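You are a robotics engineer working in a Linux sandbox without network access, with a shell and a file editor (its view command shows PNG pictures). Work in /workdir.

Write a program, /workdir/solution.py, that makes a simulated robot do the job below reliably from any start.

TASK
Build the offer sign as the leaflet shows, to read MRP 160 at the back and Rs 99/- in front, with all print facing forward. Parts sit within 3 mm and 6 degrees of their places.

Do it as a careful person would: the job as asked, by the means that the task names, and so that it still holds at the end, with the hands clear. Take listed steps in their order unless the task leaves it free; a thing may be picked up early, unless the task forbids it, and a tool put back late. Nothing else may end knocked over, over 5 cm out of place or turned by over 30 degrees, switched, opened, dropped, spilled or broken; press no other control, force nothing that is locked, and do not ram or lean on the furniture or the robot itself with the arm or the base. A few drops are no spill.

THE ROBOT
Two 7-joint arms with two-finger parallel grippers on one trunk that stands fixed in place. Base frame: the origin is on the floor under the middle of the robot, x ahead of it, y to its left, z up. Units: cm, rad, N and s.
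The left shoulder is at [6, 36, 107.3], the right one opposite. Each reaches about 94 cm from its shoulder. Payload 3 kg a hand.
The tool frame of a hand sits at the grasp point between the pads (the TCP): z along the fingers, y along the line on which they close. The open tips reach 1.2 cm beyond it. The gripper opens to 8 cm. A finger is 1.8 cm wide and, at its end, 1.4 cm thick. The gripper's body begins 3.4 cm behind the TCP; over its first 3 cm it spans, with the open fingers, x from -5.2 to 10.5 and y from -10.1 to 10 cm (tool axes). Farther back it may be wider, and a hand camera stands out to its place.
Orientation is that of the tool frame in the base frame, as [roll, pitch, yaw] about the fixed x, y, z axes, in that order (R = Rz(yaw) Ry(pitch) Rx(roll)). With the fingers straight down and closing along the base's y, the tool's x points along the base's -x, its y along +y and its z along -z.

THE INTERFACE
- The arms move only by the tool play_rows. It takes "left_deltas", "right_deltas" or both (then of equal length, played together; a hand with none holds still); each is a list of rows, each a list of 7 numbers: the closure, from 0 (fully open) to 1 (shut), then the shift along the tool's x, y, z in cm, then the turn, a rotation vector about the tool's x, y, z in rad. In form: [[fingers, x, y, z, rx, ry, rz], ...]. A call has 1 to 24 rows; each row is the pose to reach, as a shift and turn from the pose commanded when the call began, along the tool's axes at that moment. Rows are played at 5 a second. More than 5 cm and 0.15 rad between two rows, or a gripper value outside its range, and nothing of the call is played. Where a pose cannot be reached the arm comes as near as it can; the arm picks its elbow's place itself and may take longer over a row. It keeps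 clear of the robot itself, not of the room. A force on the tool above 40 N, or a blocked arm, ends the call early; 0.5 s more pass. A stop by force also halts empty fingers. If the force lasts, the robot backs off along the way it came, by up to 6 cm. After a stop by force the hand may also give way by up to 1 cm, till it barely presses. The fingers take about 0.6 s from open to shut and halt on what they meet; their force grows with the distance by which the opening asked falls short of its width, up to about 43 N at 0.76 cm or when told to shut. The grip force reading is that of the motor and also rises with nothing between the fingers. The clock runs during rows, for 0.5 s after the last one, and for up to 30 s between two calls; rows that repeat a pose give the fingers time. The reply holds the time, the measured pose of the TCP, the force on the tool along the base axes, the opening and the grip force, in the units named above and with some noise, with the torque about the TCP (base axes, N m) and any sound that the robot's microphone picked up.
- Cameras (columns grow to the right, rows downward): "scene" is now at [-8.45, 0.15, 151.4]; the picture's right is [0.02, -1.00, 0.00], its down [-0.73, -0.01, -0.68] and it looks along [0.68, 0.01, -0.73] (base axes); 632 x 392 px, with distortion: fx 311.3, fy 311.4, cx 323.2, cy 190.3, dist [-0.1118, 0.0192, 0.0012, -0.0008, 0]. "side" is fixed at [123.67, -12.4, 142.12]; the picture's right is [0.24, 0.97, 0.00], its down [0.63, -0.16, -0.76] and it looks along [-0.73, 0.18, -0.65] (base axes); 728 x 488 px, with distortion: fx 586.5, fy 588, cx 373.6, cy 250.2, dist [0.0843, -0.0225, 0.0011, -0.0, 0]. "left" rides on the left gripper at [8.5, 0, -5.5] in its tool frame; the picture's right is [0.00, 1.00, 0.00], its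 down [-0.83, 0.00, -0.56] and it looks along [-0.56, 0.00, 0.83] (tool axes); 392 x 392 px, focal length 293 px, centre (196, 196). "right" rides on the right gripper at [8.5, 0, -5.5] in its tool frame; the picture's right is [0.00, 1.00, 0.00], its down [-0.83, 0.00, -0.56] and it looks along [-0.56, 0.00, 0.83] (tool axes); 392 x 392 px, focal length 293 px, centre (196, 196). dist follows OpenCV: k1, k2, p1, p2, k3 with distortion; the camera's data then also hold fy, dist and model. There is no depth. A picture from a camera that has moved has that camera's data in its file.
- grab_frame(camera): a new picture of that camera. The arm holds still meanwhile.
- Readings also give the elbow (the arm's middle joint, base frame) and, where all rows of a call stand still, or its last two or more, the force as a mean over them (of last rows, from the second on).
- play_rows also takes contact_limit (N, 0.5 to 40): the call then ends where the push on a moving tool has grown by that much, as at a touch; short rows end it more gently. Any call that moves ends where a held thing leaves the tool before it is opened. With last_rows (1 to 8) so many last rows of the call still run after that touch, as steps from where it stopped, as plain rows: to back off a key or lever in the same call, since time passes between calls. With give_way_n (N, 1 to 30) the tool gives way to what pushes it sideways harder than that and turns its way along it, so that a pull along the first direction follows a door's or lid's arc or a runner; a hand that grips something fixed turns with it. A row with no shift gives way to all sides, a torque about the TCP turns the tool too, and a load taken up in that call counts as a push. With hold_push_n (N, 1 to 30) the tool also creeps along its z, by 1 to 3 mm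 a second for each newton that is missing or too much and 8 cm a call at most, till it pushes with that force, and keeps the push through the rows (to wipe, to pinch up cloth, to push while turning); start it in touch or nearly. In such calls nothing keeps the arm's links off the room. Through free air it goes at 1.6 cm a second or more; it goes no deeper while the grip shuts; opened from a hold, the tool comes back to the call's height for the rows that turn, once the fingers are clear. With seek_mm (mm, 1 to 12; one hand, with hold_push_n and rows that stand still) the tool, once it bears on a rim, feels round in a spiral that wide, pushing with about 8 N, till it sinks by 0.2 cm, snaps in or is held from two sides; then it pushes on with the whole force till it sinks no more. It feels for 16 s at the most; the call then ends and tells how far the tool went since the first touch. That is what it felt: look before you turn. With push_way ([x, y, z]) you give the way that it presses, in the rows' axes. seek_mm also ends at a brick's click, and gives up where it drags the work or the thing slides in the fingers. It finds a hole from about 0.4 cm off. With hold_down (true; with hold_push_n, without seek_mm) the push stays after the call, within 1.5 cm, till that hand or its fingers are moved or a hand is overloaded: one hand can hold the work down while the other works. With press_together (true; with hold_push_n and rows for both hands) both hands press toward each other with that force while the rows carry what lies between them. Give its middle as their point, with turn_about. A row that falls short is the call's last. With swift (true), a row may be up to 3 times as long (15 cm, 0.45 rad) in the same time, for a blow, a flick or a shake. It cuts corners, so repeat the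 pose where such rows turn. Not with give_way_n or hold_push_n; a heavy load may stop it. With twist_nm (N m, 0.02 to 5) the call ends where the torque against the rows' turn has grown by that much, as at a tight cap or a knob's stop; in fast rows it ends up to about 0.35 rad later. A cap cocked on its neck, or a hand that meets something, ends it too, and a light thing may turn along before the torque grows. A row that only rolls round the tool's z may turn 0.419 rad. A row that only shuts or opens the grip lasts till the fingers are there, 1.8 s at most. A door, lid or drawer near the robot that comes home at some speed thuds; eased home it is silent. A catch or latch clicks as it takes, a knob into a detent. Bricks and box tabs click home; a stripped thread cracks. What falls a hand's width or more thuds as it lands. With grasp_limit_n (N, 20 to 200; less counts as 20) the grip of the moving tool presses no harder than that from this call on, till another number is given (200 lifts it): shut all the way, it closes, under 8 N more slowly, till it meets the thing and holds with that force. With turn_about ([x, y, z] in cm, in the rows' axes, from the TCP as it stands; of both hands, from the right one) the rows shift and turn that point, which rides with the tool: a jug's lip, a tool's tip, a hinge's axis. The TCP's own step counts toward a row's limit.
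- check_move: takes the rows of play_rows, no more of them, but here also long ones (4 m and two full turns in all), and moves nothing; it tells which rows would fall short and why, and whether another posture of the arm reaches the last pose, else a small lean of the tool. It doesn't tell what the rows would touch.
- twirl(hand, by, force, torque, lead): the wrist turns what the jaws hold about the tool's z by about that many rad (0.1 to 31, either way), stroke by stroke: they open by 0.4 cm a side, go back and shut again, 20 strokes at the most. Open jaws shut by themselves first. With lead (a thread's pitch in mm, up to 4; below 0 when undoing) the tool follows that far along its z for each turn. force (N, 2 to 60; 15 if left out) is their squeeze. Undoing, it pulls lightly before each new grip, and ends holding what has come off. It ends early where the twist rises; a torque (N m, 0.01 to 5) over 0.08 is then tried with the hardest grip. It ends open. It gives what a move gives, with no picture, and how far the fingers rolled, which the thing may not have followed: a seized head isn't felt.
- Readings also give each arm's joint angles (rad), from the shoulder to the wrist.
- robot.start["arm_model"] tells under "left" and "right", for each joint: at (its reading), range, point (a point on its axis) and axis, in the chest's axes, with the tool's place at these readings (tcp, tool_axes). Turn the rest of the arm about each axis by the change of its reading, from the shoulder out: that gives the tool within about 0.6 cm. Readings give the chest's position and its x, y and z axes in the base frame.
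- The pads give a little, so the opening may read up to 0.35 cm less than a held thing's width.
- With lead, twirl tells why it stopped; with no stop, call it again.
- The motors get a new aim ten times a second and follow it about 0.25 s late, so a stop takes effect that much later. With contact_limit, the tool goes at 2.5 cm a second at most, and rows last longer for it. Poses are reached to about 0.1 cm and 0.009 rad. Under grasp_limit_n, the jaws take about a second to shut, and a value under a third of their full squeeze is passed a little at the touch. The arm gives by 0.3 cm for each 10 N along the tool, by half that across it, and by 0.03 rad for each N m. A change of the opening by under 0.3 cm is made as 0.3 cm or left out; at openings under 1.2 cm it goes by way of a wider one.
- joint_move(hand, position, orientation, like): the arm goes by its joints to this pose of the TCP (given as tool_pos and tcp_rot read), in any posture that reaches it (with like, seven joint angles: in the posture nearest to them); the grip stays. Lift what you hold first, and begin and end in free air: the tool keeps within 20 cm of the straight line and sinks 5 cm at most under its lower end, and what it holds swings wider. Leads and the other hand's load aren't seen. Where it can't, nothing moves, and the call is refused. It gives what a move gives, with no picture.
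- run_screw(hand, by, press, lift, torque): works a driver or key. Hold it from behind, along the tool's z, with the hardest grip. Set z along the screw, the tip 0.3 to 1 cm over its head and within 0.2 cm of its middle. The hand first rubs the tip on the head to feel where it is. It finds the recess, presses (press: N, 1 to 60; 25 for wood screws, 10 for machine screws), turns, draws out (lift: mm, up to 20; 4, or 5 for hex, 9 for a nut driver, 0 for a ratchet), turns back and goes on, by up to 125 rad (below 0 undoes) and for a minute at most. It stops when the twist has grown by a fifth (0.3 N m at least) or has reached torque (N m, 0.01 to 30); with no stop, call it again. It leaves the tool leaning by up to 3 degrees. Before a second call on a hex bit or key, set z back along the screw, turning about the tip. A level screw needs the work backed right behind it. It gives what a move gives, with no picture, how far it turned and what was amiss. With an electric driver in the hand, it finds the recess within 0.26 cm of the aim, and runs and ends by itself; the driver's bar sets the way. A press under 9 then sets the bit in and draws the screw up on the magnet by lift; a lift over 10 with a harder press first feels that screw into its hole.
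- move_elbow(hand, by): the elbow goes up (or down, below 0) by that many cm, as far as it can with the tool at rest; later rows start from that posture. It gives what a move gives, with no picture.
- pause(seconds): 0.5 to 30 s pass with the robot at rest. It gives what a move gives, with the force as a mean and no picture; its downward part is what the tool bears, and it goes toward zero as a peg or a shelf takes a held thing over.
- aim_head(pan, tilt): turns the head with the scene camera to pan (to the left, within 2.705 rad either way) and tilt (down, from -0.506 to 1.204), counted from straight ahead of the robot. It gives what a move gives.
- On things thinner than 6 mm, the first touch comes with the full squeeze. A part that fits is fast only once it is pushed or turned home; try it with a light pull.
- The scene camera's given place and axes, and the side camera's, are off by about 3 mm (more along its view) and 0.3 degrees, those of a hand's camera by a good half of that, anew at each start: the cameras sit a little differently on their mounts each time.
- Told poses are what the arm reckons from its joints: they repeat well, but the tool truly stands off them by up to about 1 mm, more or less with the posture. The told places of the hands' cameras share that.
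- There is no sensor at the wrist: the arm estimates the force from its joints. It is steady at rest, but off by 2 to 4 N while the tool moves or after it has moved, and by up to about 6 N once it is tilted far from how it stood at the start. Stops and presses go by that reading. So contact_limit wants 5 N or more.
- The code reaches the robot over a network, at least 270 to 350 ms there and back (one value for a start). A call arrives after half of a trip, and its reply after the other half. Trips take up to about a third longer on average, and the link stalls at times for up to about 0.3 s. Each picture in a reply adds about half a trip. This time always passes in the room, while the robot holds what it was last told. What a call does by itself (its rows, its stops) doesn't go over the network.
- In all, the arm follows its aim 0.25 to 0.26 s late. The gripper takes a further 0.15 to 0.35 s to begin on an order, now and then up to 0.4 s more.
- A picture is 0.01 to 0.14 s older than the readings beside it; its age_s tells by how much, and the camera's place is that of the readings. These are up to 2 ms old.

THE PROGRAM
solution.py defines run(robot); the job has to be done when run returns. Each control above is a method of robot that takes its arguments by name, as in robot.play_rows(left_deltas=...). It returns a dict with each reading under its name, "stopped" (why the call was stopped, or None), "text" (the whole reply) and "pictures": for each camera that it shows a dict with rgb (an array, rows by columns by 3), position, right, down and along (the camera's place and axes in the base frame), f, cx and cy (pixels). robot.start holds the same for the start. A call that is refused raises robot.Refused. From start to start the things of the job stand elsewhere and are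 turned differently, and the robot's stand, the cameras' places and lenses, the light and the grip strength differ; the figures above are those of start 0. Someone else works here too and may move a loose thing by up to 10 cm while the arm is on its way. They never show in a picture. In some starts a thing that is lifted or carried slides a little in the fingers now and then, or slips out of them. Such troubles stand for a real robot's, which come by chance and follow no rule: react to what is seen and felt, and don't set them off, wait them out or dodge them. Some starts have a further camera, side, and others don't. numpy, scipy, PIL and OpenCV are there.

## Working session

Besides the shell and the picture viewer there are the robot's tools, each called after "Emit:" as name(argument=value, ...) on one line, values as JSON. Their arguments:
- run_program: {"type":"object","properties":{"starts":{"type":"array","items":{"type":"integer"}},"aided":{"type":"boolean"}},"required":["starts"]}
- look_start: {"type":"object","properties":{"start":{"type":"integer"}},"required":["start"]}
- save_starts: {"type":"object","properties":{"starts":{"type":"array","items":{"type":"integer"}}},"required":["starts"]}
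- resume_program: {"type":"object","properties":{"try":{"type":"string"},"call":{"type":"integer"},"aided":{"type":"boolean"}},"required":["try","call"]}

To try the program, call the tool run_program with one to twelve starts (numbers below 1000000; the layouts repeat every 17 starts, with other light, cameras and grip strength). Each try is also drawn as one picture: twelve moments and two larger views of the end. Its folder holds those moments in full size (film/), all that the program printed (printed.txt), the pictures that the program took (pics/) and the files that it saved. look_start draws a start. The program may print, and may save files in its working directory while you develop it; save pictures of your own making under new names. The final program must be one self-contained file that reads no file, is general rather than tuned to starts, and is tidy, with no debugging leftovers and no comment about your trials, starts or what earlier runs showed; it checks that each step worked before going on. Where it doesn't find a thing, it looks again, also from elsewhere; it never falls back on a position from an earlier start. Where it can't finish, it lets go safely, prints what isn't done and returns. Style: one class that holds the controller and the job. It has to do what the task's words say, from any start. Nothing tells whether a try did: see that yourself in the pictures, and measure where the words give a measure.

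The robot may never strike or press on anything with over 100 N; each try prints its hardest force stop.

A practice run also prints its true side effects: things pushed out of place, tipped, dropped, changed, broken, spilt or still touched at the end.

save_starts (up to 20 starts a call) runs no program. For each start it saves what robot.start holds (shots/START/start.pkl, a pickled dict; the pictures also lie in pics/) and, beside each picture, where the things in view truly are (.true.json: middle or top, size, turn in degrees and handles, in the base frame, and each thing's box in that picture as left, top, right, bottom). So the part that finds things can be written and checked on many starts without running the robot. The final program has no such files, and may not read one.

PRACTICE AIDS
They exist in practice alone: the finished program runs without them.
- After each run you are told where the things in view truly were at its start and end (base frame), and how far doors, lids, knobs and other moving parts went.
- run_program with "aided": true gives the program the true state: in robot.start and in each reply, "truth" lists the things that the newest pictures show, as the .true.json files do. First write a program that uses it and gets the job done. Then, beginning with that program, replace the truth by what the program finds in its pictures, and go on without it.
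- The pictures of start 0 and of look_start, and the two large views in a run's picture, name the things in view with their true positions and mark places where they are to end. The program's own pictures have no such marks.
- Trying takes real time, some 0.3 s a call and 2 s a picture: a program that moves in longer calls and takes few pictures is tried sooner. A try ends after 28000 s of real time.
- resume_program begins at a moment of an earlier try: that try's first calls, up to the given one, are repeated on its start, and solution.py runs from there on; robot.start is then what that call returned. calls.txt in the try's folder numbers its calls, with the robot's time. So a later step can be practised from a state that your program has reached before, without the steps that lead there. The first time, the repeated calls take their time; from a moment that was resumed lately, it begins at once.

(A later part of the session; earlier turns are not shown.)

```bash
cd /workdir && cat src/d_arm.py src/f_plan.py
```

```text
CAMERA_PLACE, CAMERA_DIP = np.array([8.5, 0.0, -5.5]), np.radians(55.8)
HAND_BOXES = [span((-2.7, -10.1, -11.5), (2.7, 10.1, -3.4)), span((-5.2, -1.7, -8.3), (-2.7, 1.7, -4.3)),
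              span((7.3, -2.1, -8.5), (10.7, 2.1, -4.8)), span((2.7, -2.1, -10.0), (8.0, 2.1, -6.3)),
              span((-5.5, -9.0, -17.0), (5.5, 9.0, -11.5)), span((-5.0, -5.0, -28.0), (5.0, 5.0, -17.0))]
LINK_RADIUS = 6.5
STANDING = [np.eye(4)]
LYING = [frame(turn=np.pi / 2 * np.array(axis)) for axis in ((0, 1, 0), (0, -1, 0), (1, 0, 0), (-1, 0, 0))]
RESTS = STANDING + LYING + [HALF_TURNS[1]]
PITCHES = {pitch: frame(turn=(0, np.radians(pitch), 0)) for pitch in range(-40, 61, 10)}
SQUARE, SKEWED = [(0, 0)], list(itertools.product((-20, -10, 0, 10, 20), repeat=2))


def pointing(position, yaw, pitch=0.0):
    """Tool pose with the fingers down, the camera towards yaw, and pitched about the line of closing."""
    return upright(*position, yaw) @ frame(turn=(np.pi, 0, 0)) @ frame(turn=(0, pitch, 0))


def viewing(eye, azimuth, dip):
    """Tool pose that puts the hand's camera at the eye, looking along the azimuth and down by the dip."""
    pose = pointing((0, 0, 0), azimuth + np.pi, dip - CAMERA_DIP)
    return shifted(pose, eye - pose[:3, :3] @ CAMERA_PLACE)


def forward(model, joints):
    """Tool poses, and each joint's point and axis, for rows of joint angles."""
    turn, shift = np.tile(np.eye(3), (len(joints), 1, 1)), np.tile(model.chest, (len(joints), 1))
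    points, axes = [], []
    for point, axis, angles in zip(model.points, model.axes, (joints - model.at).T[:, :, None, None]):
        points.append(turn @ point + shift)
        axes.append(turn @ axis)
        cross = np.cross(np.eye(3), axis)
        turn = turn @ (np.eye(3) + np.sin(angles) * cross + (1 - np.cos(angles)) * (cross @ cross))
        shift = points[-1] - turn @ point
    poses = np.tile(np.eye(4), (len(joints), 1, 1))
    poses[:, :3, :3], poses[:, :3, 3] = turn @ model.tool[:3, :3], turn @ model.tool[:3, 3] + shift
    return poses, np.stack(points, 1), np.stack(axes, 1)


def postures(model, poses, margin=0.18):
    """Joint angles with the elbow up for these tool poses, and their strain: infinite where out of reach."""
    way = poses[:, :3, 3] - model.chest - model.points[0]
    joints = np.tile([0.0, 0.3, 0.0, 2.0, 0.0, 0.9, 0.0], (len(poses), 1))
    joints[:, 0] = model.axes[0, 2] * np.arctan2(way[:, 1], way[:, 0])
    now, _, axes = forward(model, joints)
    joints[:, 6] = np.arctan2((np.cross(now[:, :3, 0], poses[:, :3, 0]) * axes[:, 6]).sum(1),
                              (now[:, :3, 0] * poses[:, :3, 0]).sum(1))
    free = [0, 1, 3, 4, 5, 6]
    for _ in range(16):
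        now, points, axes = forward(model, joints)
        error = np.hstack([(poses - now)[:, :3, 3] / 30, turn_of(poses[:, :3, :3] @ now[:, :3, :3].transpose(0, 2, 1))])
        slopes = np.concatenate([np.cross(axes, now[:, None, :3, 3] - points) / 30, axes], 2)[:, free]
        step = np.linalg.solve(slopes @ slopes.transpose(0, 2, 1) + 1e-3 * np.eye(6), slopes @ error[..., None])[..., 0]
        joints[:, free] += step / np.maximum(1, np.abs(step).max(1, keepdims=True) / 0.4)
        joints[:, 3] = np.maximum(joints[:, 3], 0.52 + margin / 3)
    low, high = model.limits.T
    middle = (low[6] + high[6]) / 2
    joints[:, 6] = (joints[:, 6] - middle + np.pi) % (2 * np.pi) + middle - np.pi
    spare = np.minimum(np.minimum(joints - low, high - joints).min(1), joints[:, 5])
    strain = 4 * np.maximum(0.5 - spare, 0) + 2 * np.maximum(0.9 - joints[:, 3], 0)
    return joints, np.where((length(error) < 0.003) & (spare > margin), strain, np.inf)


def link_points(model, joints):
    """Middles of the spheres that cover the arm from the elbow to the wrist."""
    points = forward(model, joints)[1]
    return points[:, 3, None] + np.linspace(0, 1, 7)[:, None] * (points[:, 4] - points[:, 3])[:, None]


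def point_gaps(points, boxes):
    """Distance from each point to each box, along a new last axis."""
    poses, halves = (np.array(column) for column in zip(*boxes))
    local = np.einsum("...kj,kji->...ki", points[..., None, :] - poses[:, :3, 3], poses[:, :3, :3])
    return length(np.maximum(np.abs(local) - halves, 0))


def swept_gaps(poses, moving, fixed, enough=2.5):
    """For each pose, the least gap between the boxes that it carries and the fixed boxes."""
    carried = poses[:, None] @ np.array([pose for pose, _ in moving])
    halves, (places, sizes) = np.array([half for _, half in moving]), (np.array(column) for column in zip(*fixed))
    row, box, other = np.nonzero(point_gaps(carried[..., :3, 3], fixed) < length(halves)[:, None] + enough)
    gaps = np.full(len(poses), float(enough))
    if len(row):
        np.minimum.at(gaps, row, box_gaps(carried[row, box], halves[box], places[other], sizes[other]))
    return gaps


def lean_and_yaw(pose):
    """An attitude as the lean of the fingers from straight down, and the yaw before that lean."""
    axis = np.cross(-UP, pose[:3, 2])
    lean = unit(axis) * np.arctan2(length(axis), -pose[2, 2])
    return lean, yaw_of(frame(turn=-lean) @ pose)


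def sweep(first, last, yaw_change, step):
    """Poses on the straight line after the first pose, with this change of yaw on the way."""
    (lean, yaw), end_lean = lean_and_yaw(first), lean_and_yaw(last)[0]
    way = last[:3, 3] - first[:3, 3]
    count = int(np.ceil(max(length(way) / step, (abs(yaw_change) + length(end_lean - lean)) / 0.13, 1e-3)))
    return [frame(first[:3, 3] + share * way, lean + share * (end_lean - lean))
            @ pointing((0, 0, 0), yaw + share * yaw_change) for share in np.arange(1, count + 1) / count]


def straight(first, last, step):
    distance, angle = apart(first, last)
    count = int(np.ceil(max(distance / step, angle / 0.13, 1e-3)))
    return [blend(first, last, share) for share in np.arange(1, count + 1) / count]


def grasps_of(part, skews):
    """Ways to hold a part where it rests, as (tool pose in the part's frame, room between the pads, cost).

    A skew is a roll and a yaw by which the pads are off the part's faces as they close."""
    half, axes = part.shape.half, part.pose[:3, :3].T
    if part.kind == "post":
        level = spokes(24) if abs(axes[2, 2]) > 0.8 else unit(np.cross(UP, axes[2])) * np.array([[1], [-1]])
        lines = [(unit(line - (line @ axes[2]) * axes[2]), 1.2, axes[2]) for line in level]
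    else:
        lines = [(side * axes[index], 2 * half[index], axes[index - 1]) for index in range(3) for side in (1, -1)
                 if abs(axes[index, 2]) < 0.6 and half[index] < 3.5]
    grasps = []
    for line, width, axis in lines:
        down = min((side * way for way in (axis, np.cross(line, axis)) for side in (1, -1)), key=lambda way: way[2])
        level = frame(part.pose[:3, 3])
        level[:3, :3] = np.column_stack([np.cross(line, down), line, down])
        long, _, tall = (np.abs(axes @ level[:3, :3]) * half[:, None]).max(0)
        long, tall = max(long, half.min()), max(tall, half.min())
        shifts = (((2.6, 0.0), (0.0, 0.6), (long - 1.5, 3.0), (1.5 - long, 3.0)) if long > 8 else
                  ((0.0, 0.0), (long - 1.0, 0.6), (1.0 - long, 0.6)) if long > 2 else ((0.0, 0.0),))
        depths = (1.5, 0.9, 0.3) if tall > 3 else (0.9, 0.45, 0.0) if tall > 0.8 else (-0.2, -0.45)
        for (roll, yaw), (shift, price), depth in itertools.product(np.radians(skews), shifts, depths):
            skewed = inverse(part.pose) @ level @ upright(shift, 0, depth - tall, yaw) @ frame(turn=(roll, 0, 0))
            slack = 2.4 * abs(roll) + 1.8 * abs(yaw)
            cost = depths[0] - depth + price + 0.4 * width + 4 * slack
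            grasps += [(skewed @ pose, round(width + slack, 2), cost + (pitch / 20) ** 2 + abs(pitch) / 30)
                       for pitch, pose in PITCHES.items()]
    return grasps


def way_back(part, tool):
    """The steepest direction in which open fingers can leave a part."""
    line = tool[:3, 1] if part.kind == "post" else part.pose[:3, np.argmax(np.abs(tool[:3, 1] @ part.pose[:3, :3]))]
    return unit(UP - line[2] * line)


def between_pads(part, pose):
    """A part's pose in the tool frame once the pads have squared it, and its width between them."""
    line = pose[1, :3]
    if part.kind == "post":
        normal, width = unit(line * (1, 1, 0)), 1.2
    else:
        index = np.argmax(np.abs(line))
        normal, width = np.eye(3)[index] * np.sign(line[index]), 2 * part.shape.half[index]
    axis = np.cross(pose[:3, :3] @ normal, (0, 1, 0))
    square = frame(turn=unit(axis) * np.arcsin(length(axis))) @ pose
    square[1, 3] = 0
    return square, width


def rest_of(pose):
    """The attitude of resting on the face that is lowest in this pose."""
    index = np.argmax(np.abs(pose[2, :3]))
    return min(RESTS, key=lambda rest: -rest[2, index] * pose[2, index])
    # Planning

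    def holds(self, part, boxes, skews=SQUARE):
        """The grasps that have room, cheapest first."""
        grasps, result = grasps_of(part, skews), []
        for hand, width in itertools.product(HANDS, {grasp[1] for grasp in grasps}):
            some = [grasp for grasp in grasps if grasp[1] == width]
            poses = part.pose @ np.array([grasp[0] for grasp in some])
            costs = self.pose_cost(hand, poses, width + 0.5, boxes, 0.1)
            costs[swept_gaps(poses, HAND_BOXES, boxes_of([part])) < 0.3] = np.inf
            for other, pose in self.failed:
                costs += 2 * (other == hand) * (length((poses - pose)[:, :3].reshape(-1, 12)) < 0.8)
            result += [SimpleNamespace(part=part, hand=hand, grasp=grasp, width=width, slot=None,
                                       cost=own + cost + 0.4 * (hand != self.hand))
                       for (grasp, _, own), cost in zip(some, costs) if np.isfinite(cost)]
        return sorted(result, key=lambda hold: hold.cost)

    def pair(self, holds, goals, boxes, least, count, shorts=(0.0,)):
        """Moves that set a held part down at one of the goals, or short of it, cheapest first."""
        moves = []
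        for hand, width in {(hold.hand, hold.width) for hold in holds} if goals else ():
            some = [hold for hold in holds if (hold.hand, hold.width) == (hand, width)]
            poses = goals[0] @ np.array([hold.grasp for hold in some])
            costs = np.array([hold.cost for hold in some]) + lean_cost(poses)
            costs[swept_gaps(poses, HAND_BOXES + finger_boxes(width), [self.table_box()]) < 0.3] = np.inf
            options = [(some[index], costs[index] + short, goal, short) for index in np.argsort(costs)[:count]
                       if np.isfinite(costs[index]) for goal in goals for short in shorts]
            if not options:
                continue
            poses = np.array([shifted(goal, short * UP) @ hold.grasp for hold, _, goal, short in options])
            extra = self.pose_cost(hand, poses, width + 0.45, boxes, least)
            moves += [altered(hold, cost=cost + more, goal=goal)
                      for (hold, cost, goal, _), more in zip(options, extra) if np.isfinite(more)]
        return sorted(moves, key=lambda move: move.cost)

    def seatings(self, holds, slot, boxes):
        """Moves of a part straight into its place, cheapest first."""
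        home = home_of(slot)
        if slot.kind == "post":
            goals = [home @ frame(turn=yaw * UP) for yaw in np.radians(np.arange(0, 360, 15))]
            moves = [move for turn in HALF_TURNS[:2]
                     for move in self.pair(holds, [goal @ turn for goal in goals], boxes, 0.1, 12, (0.0, 1.2))]
        else:
            moves = self.pair(holds, [home], boxes, 0.0, 40, (0.0, 0.3, 0.6) if slot.kind == "block" else (0.0,))
        return sorted((altered(move, slot=slot) for move in moves), key=lambda move: move.cost)

    def workable(self, move):
        """Whether the arm finds its way to the part, and with the part to the goal."""
        held, start = SimpleNamespace(part=move.part, pose=inverse(move.grasp)), move.part.pose @ move.grasp
        if self.held:
            start = self.aims[move.hand]
        elif not self.way_to(move.hand, shifted(start, HOVER * UP), move.width + 0.5):
            return False
        return bool(self.route(move.hand, start, over_goal(move) @ move.grasp, move.width, held))

    def first_workable(self, moves):
        return next(filter(self.workable, moves[:4] + moves[4::len(moves) // 8 + 1]), None)

    def free_goals(self, part, rest, boxes):
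        """Poses in this attitude on the bare table with room all round, near the part and the base."""
        half = np.abs(rest[:3, :3]) @ part.shape.half
        spots = np.array(list(itertools.product(np.arange(30, 85, 3.0), np.arange(-24, 34, 3.0),
                                                [self.table + half[2]])))
        spots = spots[(map_value(self.bare, spots) > 2.5) & (map_value(self.inside, spots) > 4.0)]
        room = np.minimum(point_gaps(spots, boxes).min(1), map_value(self.inside, spots))
        costs = (0.03 * length(spots - part.pose[:3, 3]) + 0.03 * length(spots - self.base.pose[:3, 3])
                 + 0.5 * np.maximum(7 - room, 0))
        footprint, goals = np.array(list(itertools.product((-1, -0.5, 0, 0.5, 1), (-1, 1), [0]))) * half, []
        for spot in spots[np.argsort(costs)]:
            poses = np.array([upright(*spot, yaw) for yaw in yaw_of(self.base.pose) + np.radians(np.arange(0, 360, 30))])
            gaps = swept_gaps(poses @ rest, part.shape.boxes, boxes, 3.0)
            goals += [pose @ rest for pose, gap in zip(poses, gaps)
                      if gap > 2.8 and map_value(self.bare, carry(pose, footprint)).min() > 1.2]
            if len(goals) > 300:
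                break
        return goals

    def set_downs(self, holds, rests, boxes, later=()):
        """Moves to free spots on the table in one of these attitudes, cheapest first."""
        moves = [move for rest in rests if holds
                 for move in self.pair(holds, self.free_goals(holds[0].part, rest, boxes + list(later)), boxes, 0.3, 8)]
        return sorted(moves, key=lambda move: move.cost)

    def staging(self, holds, rests, later, onward):
        """A move to a free spot among the later boxes from which one of the onward moves can be made, or None."""
        best, tried = None, []
        for move in self.set_downs(holds, rests, self.boxes_but(holds[0].part), later) if holds else ():
            if len(tried) >= 24 or (best and move.cost + 1.0 > best.cost):
                break
            if sum(apart(move.goal, goal)[1] < 0.1 for goal in tried) >= 2 or any(goal is move.goal for goal in tried):
                continue
            tried.append(move.goal)
            for second in onward(self.holds(altered(move.part, pose=move.goal), later), later)[:1]:
                whole = altered(move, cost=move.cost + second.cost + 2)
                if cheapest([best, whole]) is whole and self.workable(whole):
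                    best = whole
        return best

    def best_move(self, holds, slot):
        """The best move with one of these grasps of a part: into its place, or to a spot on the way there."""
        if not holds:
            return None
        boxes = self.boxes_but(holds[0].part)
        direct = self.first_workable(self.seatings(holds, slot, boxes))
        if slot.kind == "post" or direct and direct.cost < 9:
            return direct
        return cheapest([direct, self.staging(holds, STANDING, boxes, lambda some, later: self.seatings(some, slot, later))])

    def uprights(self, holds, boxes):
        """Moves that leave a part upright: a post in the holder, any other on the table."""
        if not holds or holds[0].part.kind != "post":
            return self.set_downs(holds, STANDING, boxes)
        holes = [hole for hole in holes_of(self.holder)
                 if point_gaps(home_of(hole)[:3, 3], boxes).min() > 0.5]
        return sorted((move for hole in holes for move in self.seatings(holds, hole, boxes)), key=lambda move: move.cost)

    def aside(self, holds):
        """A move that sets a part down in the open: upright, else such that it can be set upright next, else as it lies."""
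        if not holds:
            return None
        part = holds[0].part
        boxes = self.boxes_but(part)
        lying = LYING[:2] if part.kind == "post" else [*LYING[:2], *(rest for rest in LYING[2:] + RESTS[-1:] if rest is rest_of(part.pose))]
        return (self.first_workable(self.uprights(holds, boxes)) or self.staging(holds, lying, boxes, self.uprights)
                or self.first_workable(self.set_downs(holds, lying, boxes)))

    def next_move(self, slot):
        """The next move towards filling this place; parts that lie on the base go first."""
        strays = [part for part in self.loose()
                  if gap_between(boxes_of([part]), boxes_of([self.base])) < 0.3 and np.abs(part.pose[2, 3] - self.table) > 2.6]
        parts = (strays or [part for part in self.loose() if part.label == slot.label]
                 or [part for part in self.loose() if not part.label and part.colour == slot.colour])
        if not parts:
            raise RuntimeError(f"the {name_of(slot)} is not to be seen")
        for skews in (SQUARE, SKEWED):
            holds = [self.holds(part, self.boxes_but(part), skews) for part in parts]
            move = (cheapest(self.best_move(some, slot) for some, part in zip(holds, parts) if part.label == slot.label)
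                    or cheapest(self.aside(some) for some, part in zip(holds, parts) if not self.stands_free(part)))
            if move:
                return move
        raise RuntimeError(f"no way to take hold of the {name_of(parts[0])}")

    def stands_free(self, part):
        """Whether a part is read and stands upright where it was laid out, so that setting it aside gains nothing."""
        return bool(part.label) and part.pose[2, 2] > 0.99 and part.pose[2, 3] < self.table + part.shape.half[2] + 1

    def boxes_at(self, slot, part):
        """What will stand around when this part's turn comes."""
        things, gone = [], [part]
        for earlier in self.slots[:[other is slot for other in self.slots].index(True)]:
            fitting = [other for other in self.loose() if other.label == earlier.label
                       and not any(other is one for one in gone)]
            if not earlier.part:
                gone += fitting[:1]
                things.append(thing(earlier.kind, home_of(earlier)))
        return self.boxes_but(*gone) + boxes_of(things)

    def early_move(self):
        """A move for a part that the growing sign would shut in, or None."""
        for slot in [slot for slot in self.slots if not slot.part and slot.kind != "post"][1:]:
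            for part in [part for part in self.loose() if part.label == slot.label and self.stands_free(part)]:
                later = self.boxes_at(slot, part)
                holds = self.holds(part, later)
                if not holds or holds[0].cost > 7:
                    move = self.staging(self.holds(part, self.boxes_but(part)), STANDING, later,
                                        lambda some, boxes: self.seatings(some, slot, boxes))
                    if move and (not holds or move.cost < holds[0].cost + 6):
                        return move
        return None
```

```bash
cd /workdir && head -c 29000 src/e_job.py
```

```text
LINES = ((("MRP", "red"), ("1", "white"), ("6", "white"), ("0", "white")),
         (("Rs", "green"), ("9", "yellow"), ("9", "yellow"), ("/-", "yellow")))
PARKS = {"left": pointing((61, 35, 124), np.pi / 2), "right": pointing((34, -40, 112), np.pi)}
# Places of a hand's camera that together cover the work area from all sides: x, y, z and azimuth in degrees.
VIEWS = {"right": ((28, -6, 110, 0), (52, -10, 110, 0), (74, -22, 110, 90), (84, -8, 110, 180), (56, -14, 110, 180),
                   (38, -24, 110, 90)),
         "left": ((40, 20, 112, -90), (58, 14, 112, 180), (88, 14, 112, 180), (76, 24, 112, -90), (62, 12, 112, 0))}
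LEFT_LIMIT = span((-50, 49, 0), (150, 80, 200))
OFFSETS = [(0, 0, 0), (-2, 2, -3), (2, -2, -3), (-2, -2, 2), (2, 2, -5)] * 3
HOVER = 6.0


def leaflet_steps():
    """The places on the base in the leaflet's order, each with the depth to which its part goes in."""
    steps = [("block", colour, label, (x, y, top + 1.1), 1.2)
             for (y, top), line in zip(ROWS, LINES) for x, (label, colour) in zip(COLUMNS, line)]
    steps += [("post", "grey", "post", (x, HOLE_Y, 4.65), 3.0) for x in HOLES_X]
    steps += [("header", "green", "BLEACH", (0, HOLE_Y, 10.7), 1.8)]
    return [slot_of(*step) for step in steps]


def slot_of(kind, colour, label, place, depth, owner=None):
    return SimpleNamespace(kind=kind, colour=colour, label=label, pose=frame(place), depth=depth, owner=owner, part=None)


def holes_of(holder):
    return [slot_of("post", "grey", "post", (0, y, 3.85), 2.4, holder) for y in (-2.4, 2.4)] if holder else []


def home_of(slot):
    return slot.owner.pose @ slot.pose


def name_of(item):
    return f"{item.colour} block {item.label or ''}".strip() if item.kind == "block" else item.kind


def cheapest(moves):
    return min(filter(None, moves), key=lambda move: move.cost, default=None)


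def over_goal(move):
    """Where a part is brought before it is lowered."""
    return shifted(move.goal, ((move.slot.depth if move.slot else 0.0) + 2.2) * UP)


def lean_cost(poses):
    return (np.arccos(np.clip(-poses[..., 2, 2], -1, 1)) / 0.35) ** 2


class SignBuilder:
    """Finds the parts with the hands' cameras and builds the sign. Any setback raises RuntimeError."""

    def __init__(self, robot):
        self.robot, self.state = robot, robot.start
        self.models = {hand: self.arm_model(hand) for hand in HANDS}
        self.mounts = {hand: np.eye(4) for hand in HANDS}
        self.closure = {hand: 0.0 for hand in HANDS}
        self.aims = {hand: self.tool(hand) for hand in HANDS}
        self.hand, self.held = None, None
        self.table = self.base = self.leaflet = self.holder = self.overview = None
        self.inside = self.bare = self.ceiling = None
        self.parts, self.slots, self.stands, self.failed = [], leaflet_steps(), {}, []

    # Readings and the model of the arms

    def arm_model(self, hand):
        data = self.state["arm_model"][hand]
        axes = Rotation.from_matrix(np.array(data["tool_axes"]).T).as_rotvec()
        return SimpleNamespace(chest=np.array(self.state["chest position"]), points=np.array(data["point"]),
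                               axes=unit(np.array(data["axis"])), at=np.array(data["at"]),
                               limits=np.array(data["range"]), tool=frame(data["tcp"], axes))

    def tool(self, hand):
        turn = Rotation.from_euler("xyz", self.state[hand + "_tcp_rot"]).as_rotvec()
        return frame(self.state[hand + "_tool_pos"], turn)

    def opening(self, hand):
        return self.state[hand + "_opening"]

    def things(self):
        return [item for item in (self.base, self.leaflet, self.holder) if item] + self.parts

    def boxes_but(self, *left_out):
        return boxes_of(item for item in self.things() if not any(item is other for other in left_out))

    def room(self, hand):
        """What is in a hand's way besides the things: the table, the wall and the parked arm."""
        other = HANDS[1 - HANDS.index(hand)]
        model = self.models[other]
        if not hasattr(model, "parked"):
            links = link_points(model, postures(model, PARKS[other][None])[0])[0]
            model.parked = ([(PARKS[other] @ pose, half + 1.5) for pose, half in HAND_BOXES + finger_boxes(8.0)]
                            + [(frame(link), np.full(3, LINK_RADIUS + 1.5)) for link in links])
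        return [LEFT_LIMIT, *model.parked] + ([self.table_box()] if self.table else [])

    def table_box(self):
        return span((10, -80, self.table - 20), (150, 80, self.table))

    def reach_cost(self, hand, poses, fixed, margin):
        """Strain of the arm at each pose; infinite where it cannot get there with its links clear."""
        joints, strain = postures(self.models[hand], poses, margin)
        links = link_points(self.models[hand], joints)
        clear = point_gaps(links, fixed).min((1, 2)) > LINK_RADIUS + 3 * margin
        swing = links[:, 0, 1] + 18 * np.abs(np.sin(joints[:, 1]))
        return joints, np.where(clear, strain + 0.3 * np.maximum(swing - 43, 0), np.inf)

    def pose_cost(self, hand, poses, opening, boxes, least, rise=HOVER):
        """Cost of standing at each pose after coming straight down; infinite where the hand has no room."""
        fixed = boxes + self.room(hand)
        gaps = np.minimum(swept_gaps(poses, finger_boxes(opening), fixed), swept_gaps(poses, HAND_BOXES, fixed) - 0.1)
        costs, roomy = np.full(len(poses), np.inf), gaps > least
        if roomy.any():
            above = poses[roomy]
            above[:, 2, 3] += rise
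            strain = self.reach_cost(hand, np.concatenate([poses[roomy], above]), fixed, 0.18)[1]
            costs[roomy] = strain.reshape(2, -1).max(0) + 2 * np.maximum(0.8 - gaps[roomy], 0)
        return costs

    # Moving

    def play(self, hand, poses, **options):
        """Go through the poses; returns whether the arm was stopped on the way."""
        while poses:
            origin, rows = inverse(self.aims[hand]), []
            for pose in poses[:24]:
                turn = turn_of(origin @ pose)
                if rows and length(turn) > 2.0:
                    break
                rows.append([self.closure[hand], *(origin @ pose)[:3, 3].tolist(), *turn.tolist()])
            aim, poses = poses[len(rows) - 1], poses[len(rows):]
            self.state = self.robot.play_rows(**{hand + "_deltas": rows}, **options)
            trace("play", hand, len(rows), options, self.state)
            here, stopped = self.tool(hand), self.state["stopped"]
            distance, angle = apart(aim, here)
            self.aims[hand] = here if stopped or distance > 0.25 or angle > 0.02 else blend(aim, here, 0.25)
            if self.held and ("left the tool" in str(stopped) or self.opening(hand) < self.held.width - 0.9):
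                self.held = None
                raise RuntimeError("the part slipped out of the fingers")
            if stopped:
                return True
        return False

    def follow(self, hand, poses, **options):
        """Go through the poses in free air."""
        if self.play(hand, poses, **options):
            raise RuntimeError(f"the {hand} arm was stopped: {self.state['stopped']}")
        distance, angle = apart(self.tool(hand), poses[-1])
        if distance > 1.0 or angle > 0.06:
            raise RuntimeError(f"the {hand} arm fell short of its aim")

    def line(self, hand, goal, step=3.0, **options):
        self.follow(hand, straight(self.aims[hand], goal, step), **options)

    def rise(self, hand, height, step=1.0):
        if height > 0:
            self.line(hand, shifted(self.aims[hand], height * UP), step)

    def touch(self, hand, goal, step, force):
        """Go towards the goal till the hand meets something; returns how far above the goal it ended."""
        self.play(hand, straight(self.aims[hand], goal, step), contact_limit=force)
        return self.tool(hand)[2, 3] - goal[2, 3]

    def set_opening(self, hand, opening):
        self.closure[hand] = float(np.clip(1 - opening / 8, 0, 1))
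        self.play(hand, [self.aims[hand]] * 3)

    def routes(self, start, goal, step):
        """Ways to the goal, the low and short ones first: (straight up, across, straight down)."""
        change = (lean_and_yaw(goal)[1] - lean_and_yaw(start)[1] + np.pi) % (2 * np.pi) - np.pi
        lowest = min(start[2, 3], goal[2, 3])
        for detour, rise in itertools.product((False, True), (0, 2, 4, 6, 9, 12, 16, 21, 27)):
            first, last = (shifted(pose, max(lowest + rise - pose[2, 3], 0) * UP) for pose in (start, goal))
            for turn in (change, change - np.sign(change) * 2 * np.pi):
                across = sweep(first, last, turn, step)
                if detour:
                    middle = pointing((55, 0, across[len(across) // 2][2, 3]), lean_and_yaw(first)[1] + turn / 2)
                    across = sweep(first, middle, turn / 2, step) + sweep(middle, last, turn / 2, step)
                yield [straight(start, first, step), across, straight(last, goal, step)]

    def route(self, hand, start, goal, opening, held=None):
        """The first way to the goal that the arm can take with room to spare, or None."""
        moving, fixed = HAND_BOXES + finger_boxes(opening), self.boxes_but(held and held.part) + self.room(hand)
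        if held:
            sagged = shifted(held.pose, -0.8 * start[2, :3])
            moving = moving + boxes_of(altered(held.part, pose=pose) for pose in (held.pose, sagged))
        ends = swept_gaps(np.array([start, goal]), moving, fixed)
        for up, across, down in self.routes(start, goal, 3.0 if held else 4.5):
            level = [up[-1], *across]
            level += [blend(one, two, share) for one, two in zip(level, across) for share in (1 / 3, 2 / 3)]
            if (swept_gaps(np.array(level), moving, fixed).min() < (1.1 if held else 1.5)
                    or swept_gaps(np.array(up), moving, fixed).min() < min(ends[0] - 0.15, 0.3)
                    or swept_gaps(np.array(down), moving, fixed).min() < min(ends[1] - 0.15, 0.3)):
                continue
            poses = up + across + down
            joints, strain = self.reach_cost(hand, np.array([start, *poses]), fixed, 0.0)
            if np.isfinite(strain[len(up) + 2:]).all() and np.abs(np.diff(joints, axis=0)).max() < 0.7:
                return [pose for pose, before in zip(poses, [start] + poses) if max(apart(pose, before)) > 1e-6] or [goal]
        return None

    def way_to(self, hand, goal, opening):
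        """The route of a hand from where it stands, or will stand once it is its turn."""
        start = self.aims[hand] if hand == self.hand else PARKS[hand]
        return self.route(hand, start, goal, max(opening, self.opening(hand)), self.held)

    def travel(self, hand, goal, opening=None):
        """Bring a hand to a pose, clear of everything, with the other arm parked."""
        if self.hand not in (None, hand):
            self.travel(self.hand, PARKS[self.hand])
        self.hand = hand
        self.unwind(hand)
        poses = self.way_to(hand, goal, opening or 0.0)
        if poses is None:
            raise RuntimeError(f"no clear way for the {hand} arm")
        if opening:
            self.closure[hand] = float(1 - opening / 8)
        for part in np.array_split(np.array(poses), len(poses) // 11 + 1):
            self.raise_elbow(hand)
            self.follow(hand, list(part))

    def raise_elbow(self, hand):
        """The elbow drifts sideways as the hand turns; bring it back up, where the plans assume it."""
        joints = self.state[hand + "_joint angles"]
        if abs(joints[2] * np.sin(joints[1])) > 0.2:
            self.state = self.robot.move_elbow(hand=hand, by=10)
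            trace("play", hand, 0, "elbow", self.state)

    def unwind(self, hand):
        """Bring an empty arm that has wound itself into another posture back to the one that the plans assume."""
        joints, model, here = np.array(self.state[hand + "_joint angles"]), self.models[hand], self.tool(hand)
        if self.held or np.abs(joints - postures(model, here[None])[0]).max() < 1.2:
            return
        self.rise(hand, (self.table or 80) + 32 - here[2, 3], 4.5)
        goal = shifted(PARKS[hand], self.tool(hand)[:3, 3] - PARKS[hand][:3, 3])
        self.state = self.robot.joint_move(hand=hand, position=goal[:3, 3].tolist(),
                                           orientation=Rotation.from_matrix(goal[:3, :3]).as_euler("xyz").tolist(),
                                           like=postures(model, goal[None])[0][0].tolist())
        self.aims[hand] = self.tool(hand)
        trace("joint_move", hand, 0, {}, self.state)

    def park_both(self):
        for hand in HANDS:
            self.rise(hand, 112 - self.tool(hand)[2, 3], 4.5)
            here = self.aims[hand]
            turn = (lean_and_yaw(PARKS[hand])[1] - lean_and_yaw(here)[1] + np.pi) % (2 * np.pi) - np.pi
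            self.follow(hand, sweep(here, PARKS[hand], turn, 4.5))

    # Looking

    def look(self, camera):
        reply = self.robot.grab_frame(camera=camera)
        data = reply["pictures"][camera]
        if camera not in HANDS:
            return keep(picture_of(data, camera), reply, self)
        fingers = [(self.tool(camera) @ pose, half) for pose, half in finger_boxes(self.opening(camera))]
        picture = picture_of(data, camera, fingers)
        picture.pose = picture.pose @ self.mounts[camera]
        return keep(picture, reply, self)

    def look_around(self, offset):
        """Pictures of the work area from all sides, from places shifted by the offset."""
        pictures = []
        for hand in sorted(VIEWS, key=lambda side: side != (self.hand or "right")):
            for *eye, azimuth in VIEWS[hand]:
                goal = viewing(np.add(eye, offset), np.radians(azimuth), np.radians(65))
                if self.view_from(hand, goal):
                    pictures.append(self.look(hand))
        return pictures

    def view_from(self, hand, goal, opening=8.0):
        """Go to a place to look from, if there is a way to it."""
        if self.way_to(hand, goal, opening) is None:
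            return False
        self.travel(hand, goal, opening)
        return True

    def survey(self, offset=(0, 0, 0)):
        """Find everything anew."""
        if self.overview is None:
            self.park_both()
            self.state = self.robot.aim_head(pan=0.12, tilt=0.85)
            self.overview = self.look("scene")
        pictures = self.look_around(offset)
        first = self.base is None
        if first:
            self.table = table_height(pictures)
        self.locate_base(pictures)
        if first:
            self.refine_cameras([self.base], pictures)
        self.inside, self.bare = table_maps(pictures + [self.overview], self.table)
        self.leaflet = find_leaflet(pictures + [self.overview], self.table, self.inside, self.bare) or self.leaflet
        before = self.parts
        self.parts = [slot.part for slot in self.slots if slot.part]
        self.locate_standing(pictures)
        if first:
            fixed = [item for item in self.things() if item is not self.leaflet]
            self.ceiling = fall_map(self.inside, self.bare, fixed)
            self.refine_cameras(fixed, pictures, self.feel_table())
        else:
            self.locate_fallen(pictures)
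        for part in self.parts:
            self.recall(part, before)
            for picture in pictures:
                self.read(part, picture)
        self.read_closely()
        for part in self.loose():
            for slot in self.slots:
                distance, angle = apart(part.pose, home_of(slot))
                if not slot.part and part.label == slot.label and distance < 0.4 and angle < 0.1:
                    slot.part = part
            if part.label and part.pose[2, 2] > 0.99:
                self.stands[part.label] = part.pose
        trace("survey", self)

    def feel_table(self):
        """How far the table lies above where it seems, by a light touch: sight alone leaves a few mm open."""
        hand, boxes = self.hand, self.boxes_but()
        goals = [pointing((*goal[:2, 3], self.table + 0.4), yaw_of(goal))
                 for goal in self.free_goals(thing("block", self.base.pose), np.eye(4), boxes)]
        costs = self.pose_cost(hand, np.array([shifted(goal, 2.0 * UP) for goal in goals]), 2.0, boxes, 1.0) if goals else []
        for index in np.argsort(costs, kind="stable")[:40:8]:
            goal = goals[index]
            if (np.isfinite(costs[index]) and swept_gaps(goal[None], HAND_BOXES, boxes)[0] > 0.3
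                    and self.view_from(hand, shifted(goal, 2.0 * UP), 2.0)):
                rise = self.touch(hand, goal, 0.15, 7) - 0.8
                met = self.state["stopped"]
                trace("felt", rise, str(met)[:20], self.state[hand + "_wrist_force"])
                self.rise(hand, HOVER, 3.0)
                return rise if met and abs(rise) < 0.75 else None
        return None

    def refine_cameras(self, things, pictures, rise=None):
        corrections, rise = calibrate(things, pictures, rise)
        self.mounts = {hand: self.mounts[hand] @ corrections[hand] for hand in HANDS}
        self.table += rise

    def move_base(self, pose):
        """Note where the base stands now, and with it all that sits in it."""
        self.base.pose = upright(*pose[:2, 3], self.table + 2.9, yaw_of(pose))
        for slot in self.slots:
            slot.owner = self.base
            if slot.part:
                slot.part.pose = home_of(slot)

    def locate_base(self, pictures):
        seated = [slot for slot in self.slots if slot.part]
        spread = (0.2, 0.2, 0.05, 0.001, 0.001, 0.02)
        if not self.base or align(self.base, pictures, boxes_of(slot.part for slot in seated), spread) < 0.6:
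            base = find_base(pictures, self.table)
            if base is None:
                raise RuntimeError("the base is not to be seen")
            self.table = self.table if self.base else base.pose[2, 3] - 2.9
            self.base = base
        self.move_base(self.base.pose)
        for slot in seated:
            if not self.sits(slot, slot.part, pictures, self.base.pose):
                slot.part = None

    def locate_standing(self, pictures):
        for kind, colour in (("header", "green"), *(key for key in LABELS if key[0] == "block")):
            self.parts += find_parts(pictures, kind, colour, STANDING, [self.table], self.inside > 0,
                                     [item for item in self.things() if item is not self.holder])
        if all(slot.part for slot in self.slots if slot.kind == "post"):
            return
        others = [item for item in self.things() if item is not self.holder]
        tops = find_parts(pictures, "post", "grey", STANDING, [self.table + 0.6], self.bare > 0, others)
        self.holder = find_holder(pictures, tops[:4], self.table, boxes_of(others)) or self.holder
        self.locate_in(holes_of(self.holder), pictures)

    def locate_in(self, slots, pictures):
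        """Add the parts that stand in these places."""
        for slot in slots:
            part = thing(slot.kind, home_of(slot), slot.colour)
            top = carry(part.pose, part.shape.half * UP)
            if (gap_between(boxes_of([part]), boxes_of(self.parts)) > -0.4
                    and map_value(votes(pictures, slot.colour, top[2])[0], top) > 0.4
                    and self.sits(slot, part, pictures, slot.owner.pose)):
                self.parts.append(part)

    def locate_fallen(self, pictures):
        """Add the parts that were dropped or knocked over, wherever they came to rest."""
        self.locate_in([slot for slot in self.slots if not slot.part], pictures)
        floors = [self.table + 2.9 + top for top in (-2.9, *(top for _, top in ROWS))]
        ceiling = np.maximum(self.ceiling, fall_map(self.inside, 0 * self.bare, [self.base]))
        posts = sum(part.kind == "post" for part in self.parts)
        for kind, colour in [("header", "green")] + [("post", "grey")] * (posts < 2) + list(LABELS)[:-1]:
            self.parts += find_fallen(pictures, kind, colour, floors, ceiling, self.things())

    def recall(self, part, before):
        """Keep what was read on a part that has not moved."""
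        for old, turn in itertools.product(before, HALF_TURNS):
            distance, angle = apart(part.pose @ turn, old.pose)
            if old.colour == part.colour and old.kind == part.kind and distance < 0.35 and angle < 0.08:
                part.pose, part.label, part.evidence = part.pose @ turn, old.label, old.evidence
                return

    def read(self, part, picture):
        """Add what a picture shows of a part's print. Once that is sure, name the part and turn its frame to it."""
        if part.label:
            return
        fits, clarity = print_evidence(part, picture, self.boxes_but(part))
        worth = np.minimum(clarity / 6, 1)[:, None] ** 2
        part.evidence = part.evidence + worth * (-np.log(1 - np.clip(fits, 0, 0.97) ** 2) - 0.3)
        second, best = np.sort(part.evidence.ravel())[-2:]
        if best > (0.7 if part.kind == "block" else 0.25) and best - second > 0.25:
            turn, index = np.unravel_index(part.evidence.argmax(), part.evidence.shape)
            part.pose, part.label = part.pose @ HALF_TURNS[turn], LABELS[part.kind, part.colour][index]

    def loose(self):
        return [part for part in self.parts if not any(slot.part is part for slot in self.slots)]

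    def read_closely(self):
        """Look at unread parts from nearby."""
        eyes = []
        for _ in range(24):
            unread = [part for part in self.parts if not part.label and sum(owner is part for owner, _ in eyes) < 4]
            views = [(*view, part) for part in unread
                     for view in self.reading_views(part, [eye for owner, eye in eyes if owner is part])]
            for _, hand, goal, part in sorted(views, key=lambda view: -view[0])[:12]:
                if self.view_from(hand, goal):
                    break
            else:
                return
            eyes.append((part, carry(goal, CAMERA_PLACE)))
            picture = self.look(hand)
            for other in unread:
                seen = altered(other)
                if align(seen, [picture], self.boxes_but(other), leeway(other)) > 0.5:
                    other.pose = seen.pose
                    self.read(other, picture)

    def reading_views(self, part, used):
        """Good places to see the face that may bear the print, as (merit, hand, tool pose)."""
        half, others, views = part.shape.half, self.boxes_but(part), []
        for turn, index in ((HALF_TURNS[0], [0, 2]), (HALF_TURNS[3], [1, 3])):
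            pose, hope = part.pose @ turn, np.clip(part.evidence[index].max(), -0.6, 0.1)
            face = carry(pose, [(x * half[0], -half[1], z * half[2]) for x in (-0.6, 0.6) for z in (-0.35, 0.2, 0.75)])
            for azimuth, rise, distance in itertools.product(np.radians(np.arange(0, 360, 20)),
                                                             np.radians((35, 45, 55, 65, 75)), (14, 18, 23)):
                way = np.array([-np.cos(azimuth) * np.cos(rise), -np.sin(azimuth) * np.cos(rise), np.sin(rise)])
                eye, frontal = face.mean(0) + distance * way, -way @ pose[:3, 1]
                if frontal < 0.25 or any(length(eye - other) < 6 for other in used):
                    continue
                shown = 1 - hidden(eye, face, others, 0.2).mean()
                merit = min(293 * frontal / distance, 10) * shown ** 3 * np.exp(4 * hope) - distance / 100
                views += [(merit, viewing(eye, azimuth, rise + tip)) for tip in (0.2, -0.1) if merit > 1]
        result = []
        for hand in HANDS if views else ():
            costs = self.pose_cost(hand, np.array([pose for _, pose in views]), 8.0, self.boxes_but(), 1.6)
            ranked = [(merit - cost - 3 * (hand != self.hand) - 0.03 * apart(pose, self.tool(hand))[0], hand, pose)
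                      for (merit, pose), cost in zip(views, costs) if np.isfinite(cost)]
            result += sorted(ranked, key=lambda view: -view[0])[:3]
        return result

    def sits(self, slot, part, pictures, owner):
        """Whether the pictures show the part home in its place, given the pose of the thing that has the place."""
        seen = altered(part, pose=owner @ slot.pose)
        turn = 0.001 if part.kind == "post" else 0.015
        quality = align(seen, pictures, self.boxes_but(part), (0.08, 0.08, 0.4, 0.015, 0.015, turn))
        distance, angle = apart(seen.pose, owner @ slot.pose)
        trace("sits", seen, quality, owner @ slot.pose)
        return quality > 0.45 and distance < 0.35 and angle < 0.08
```

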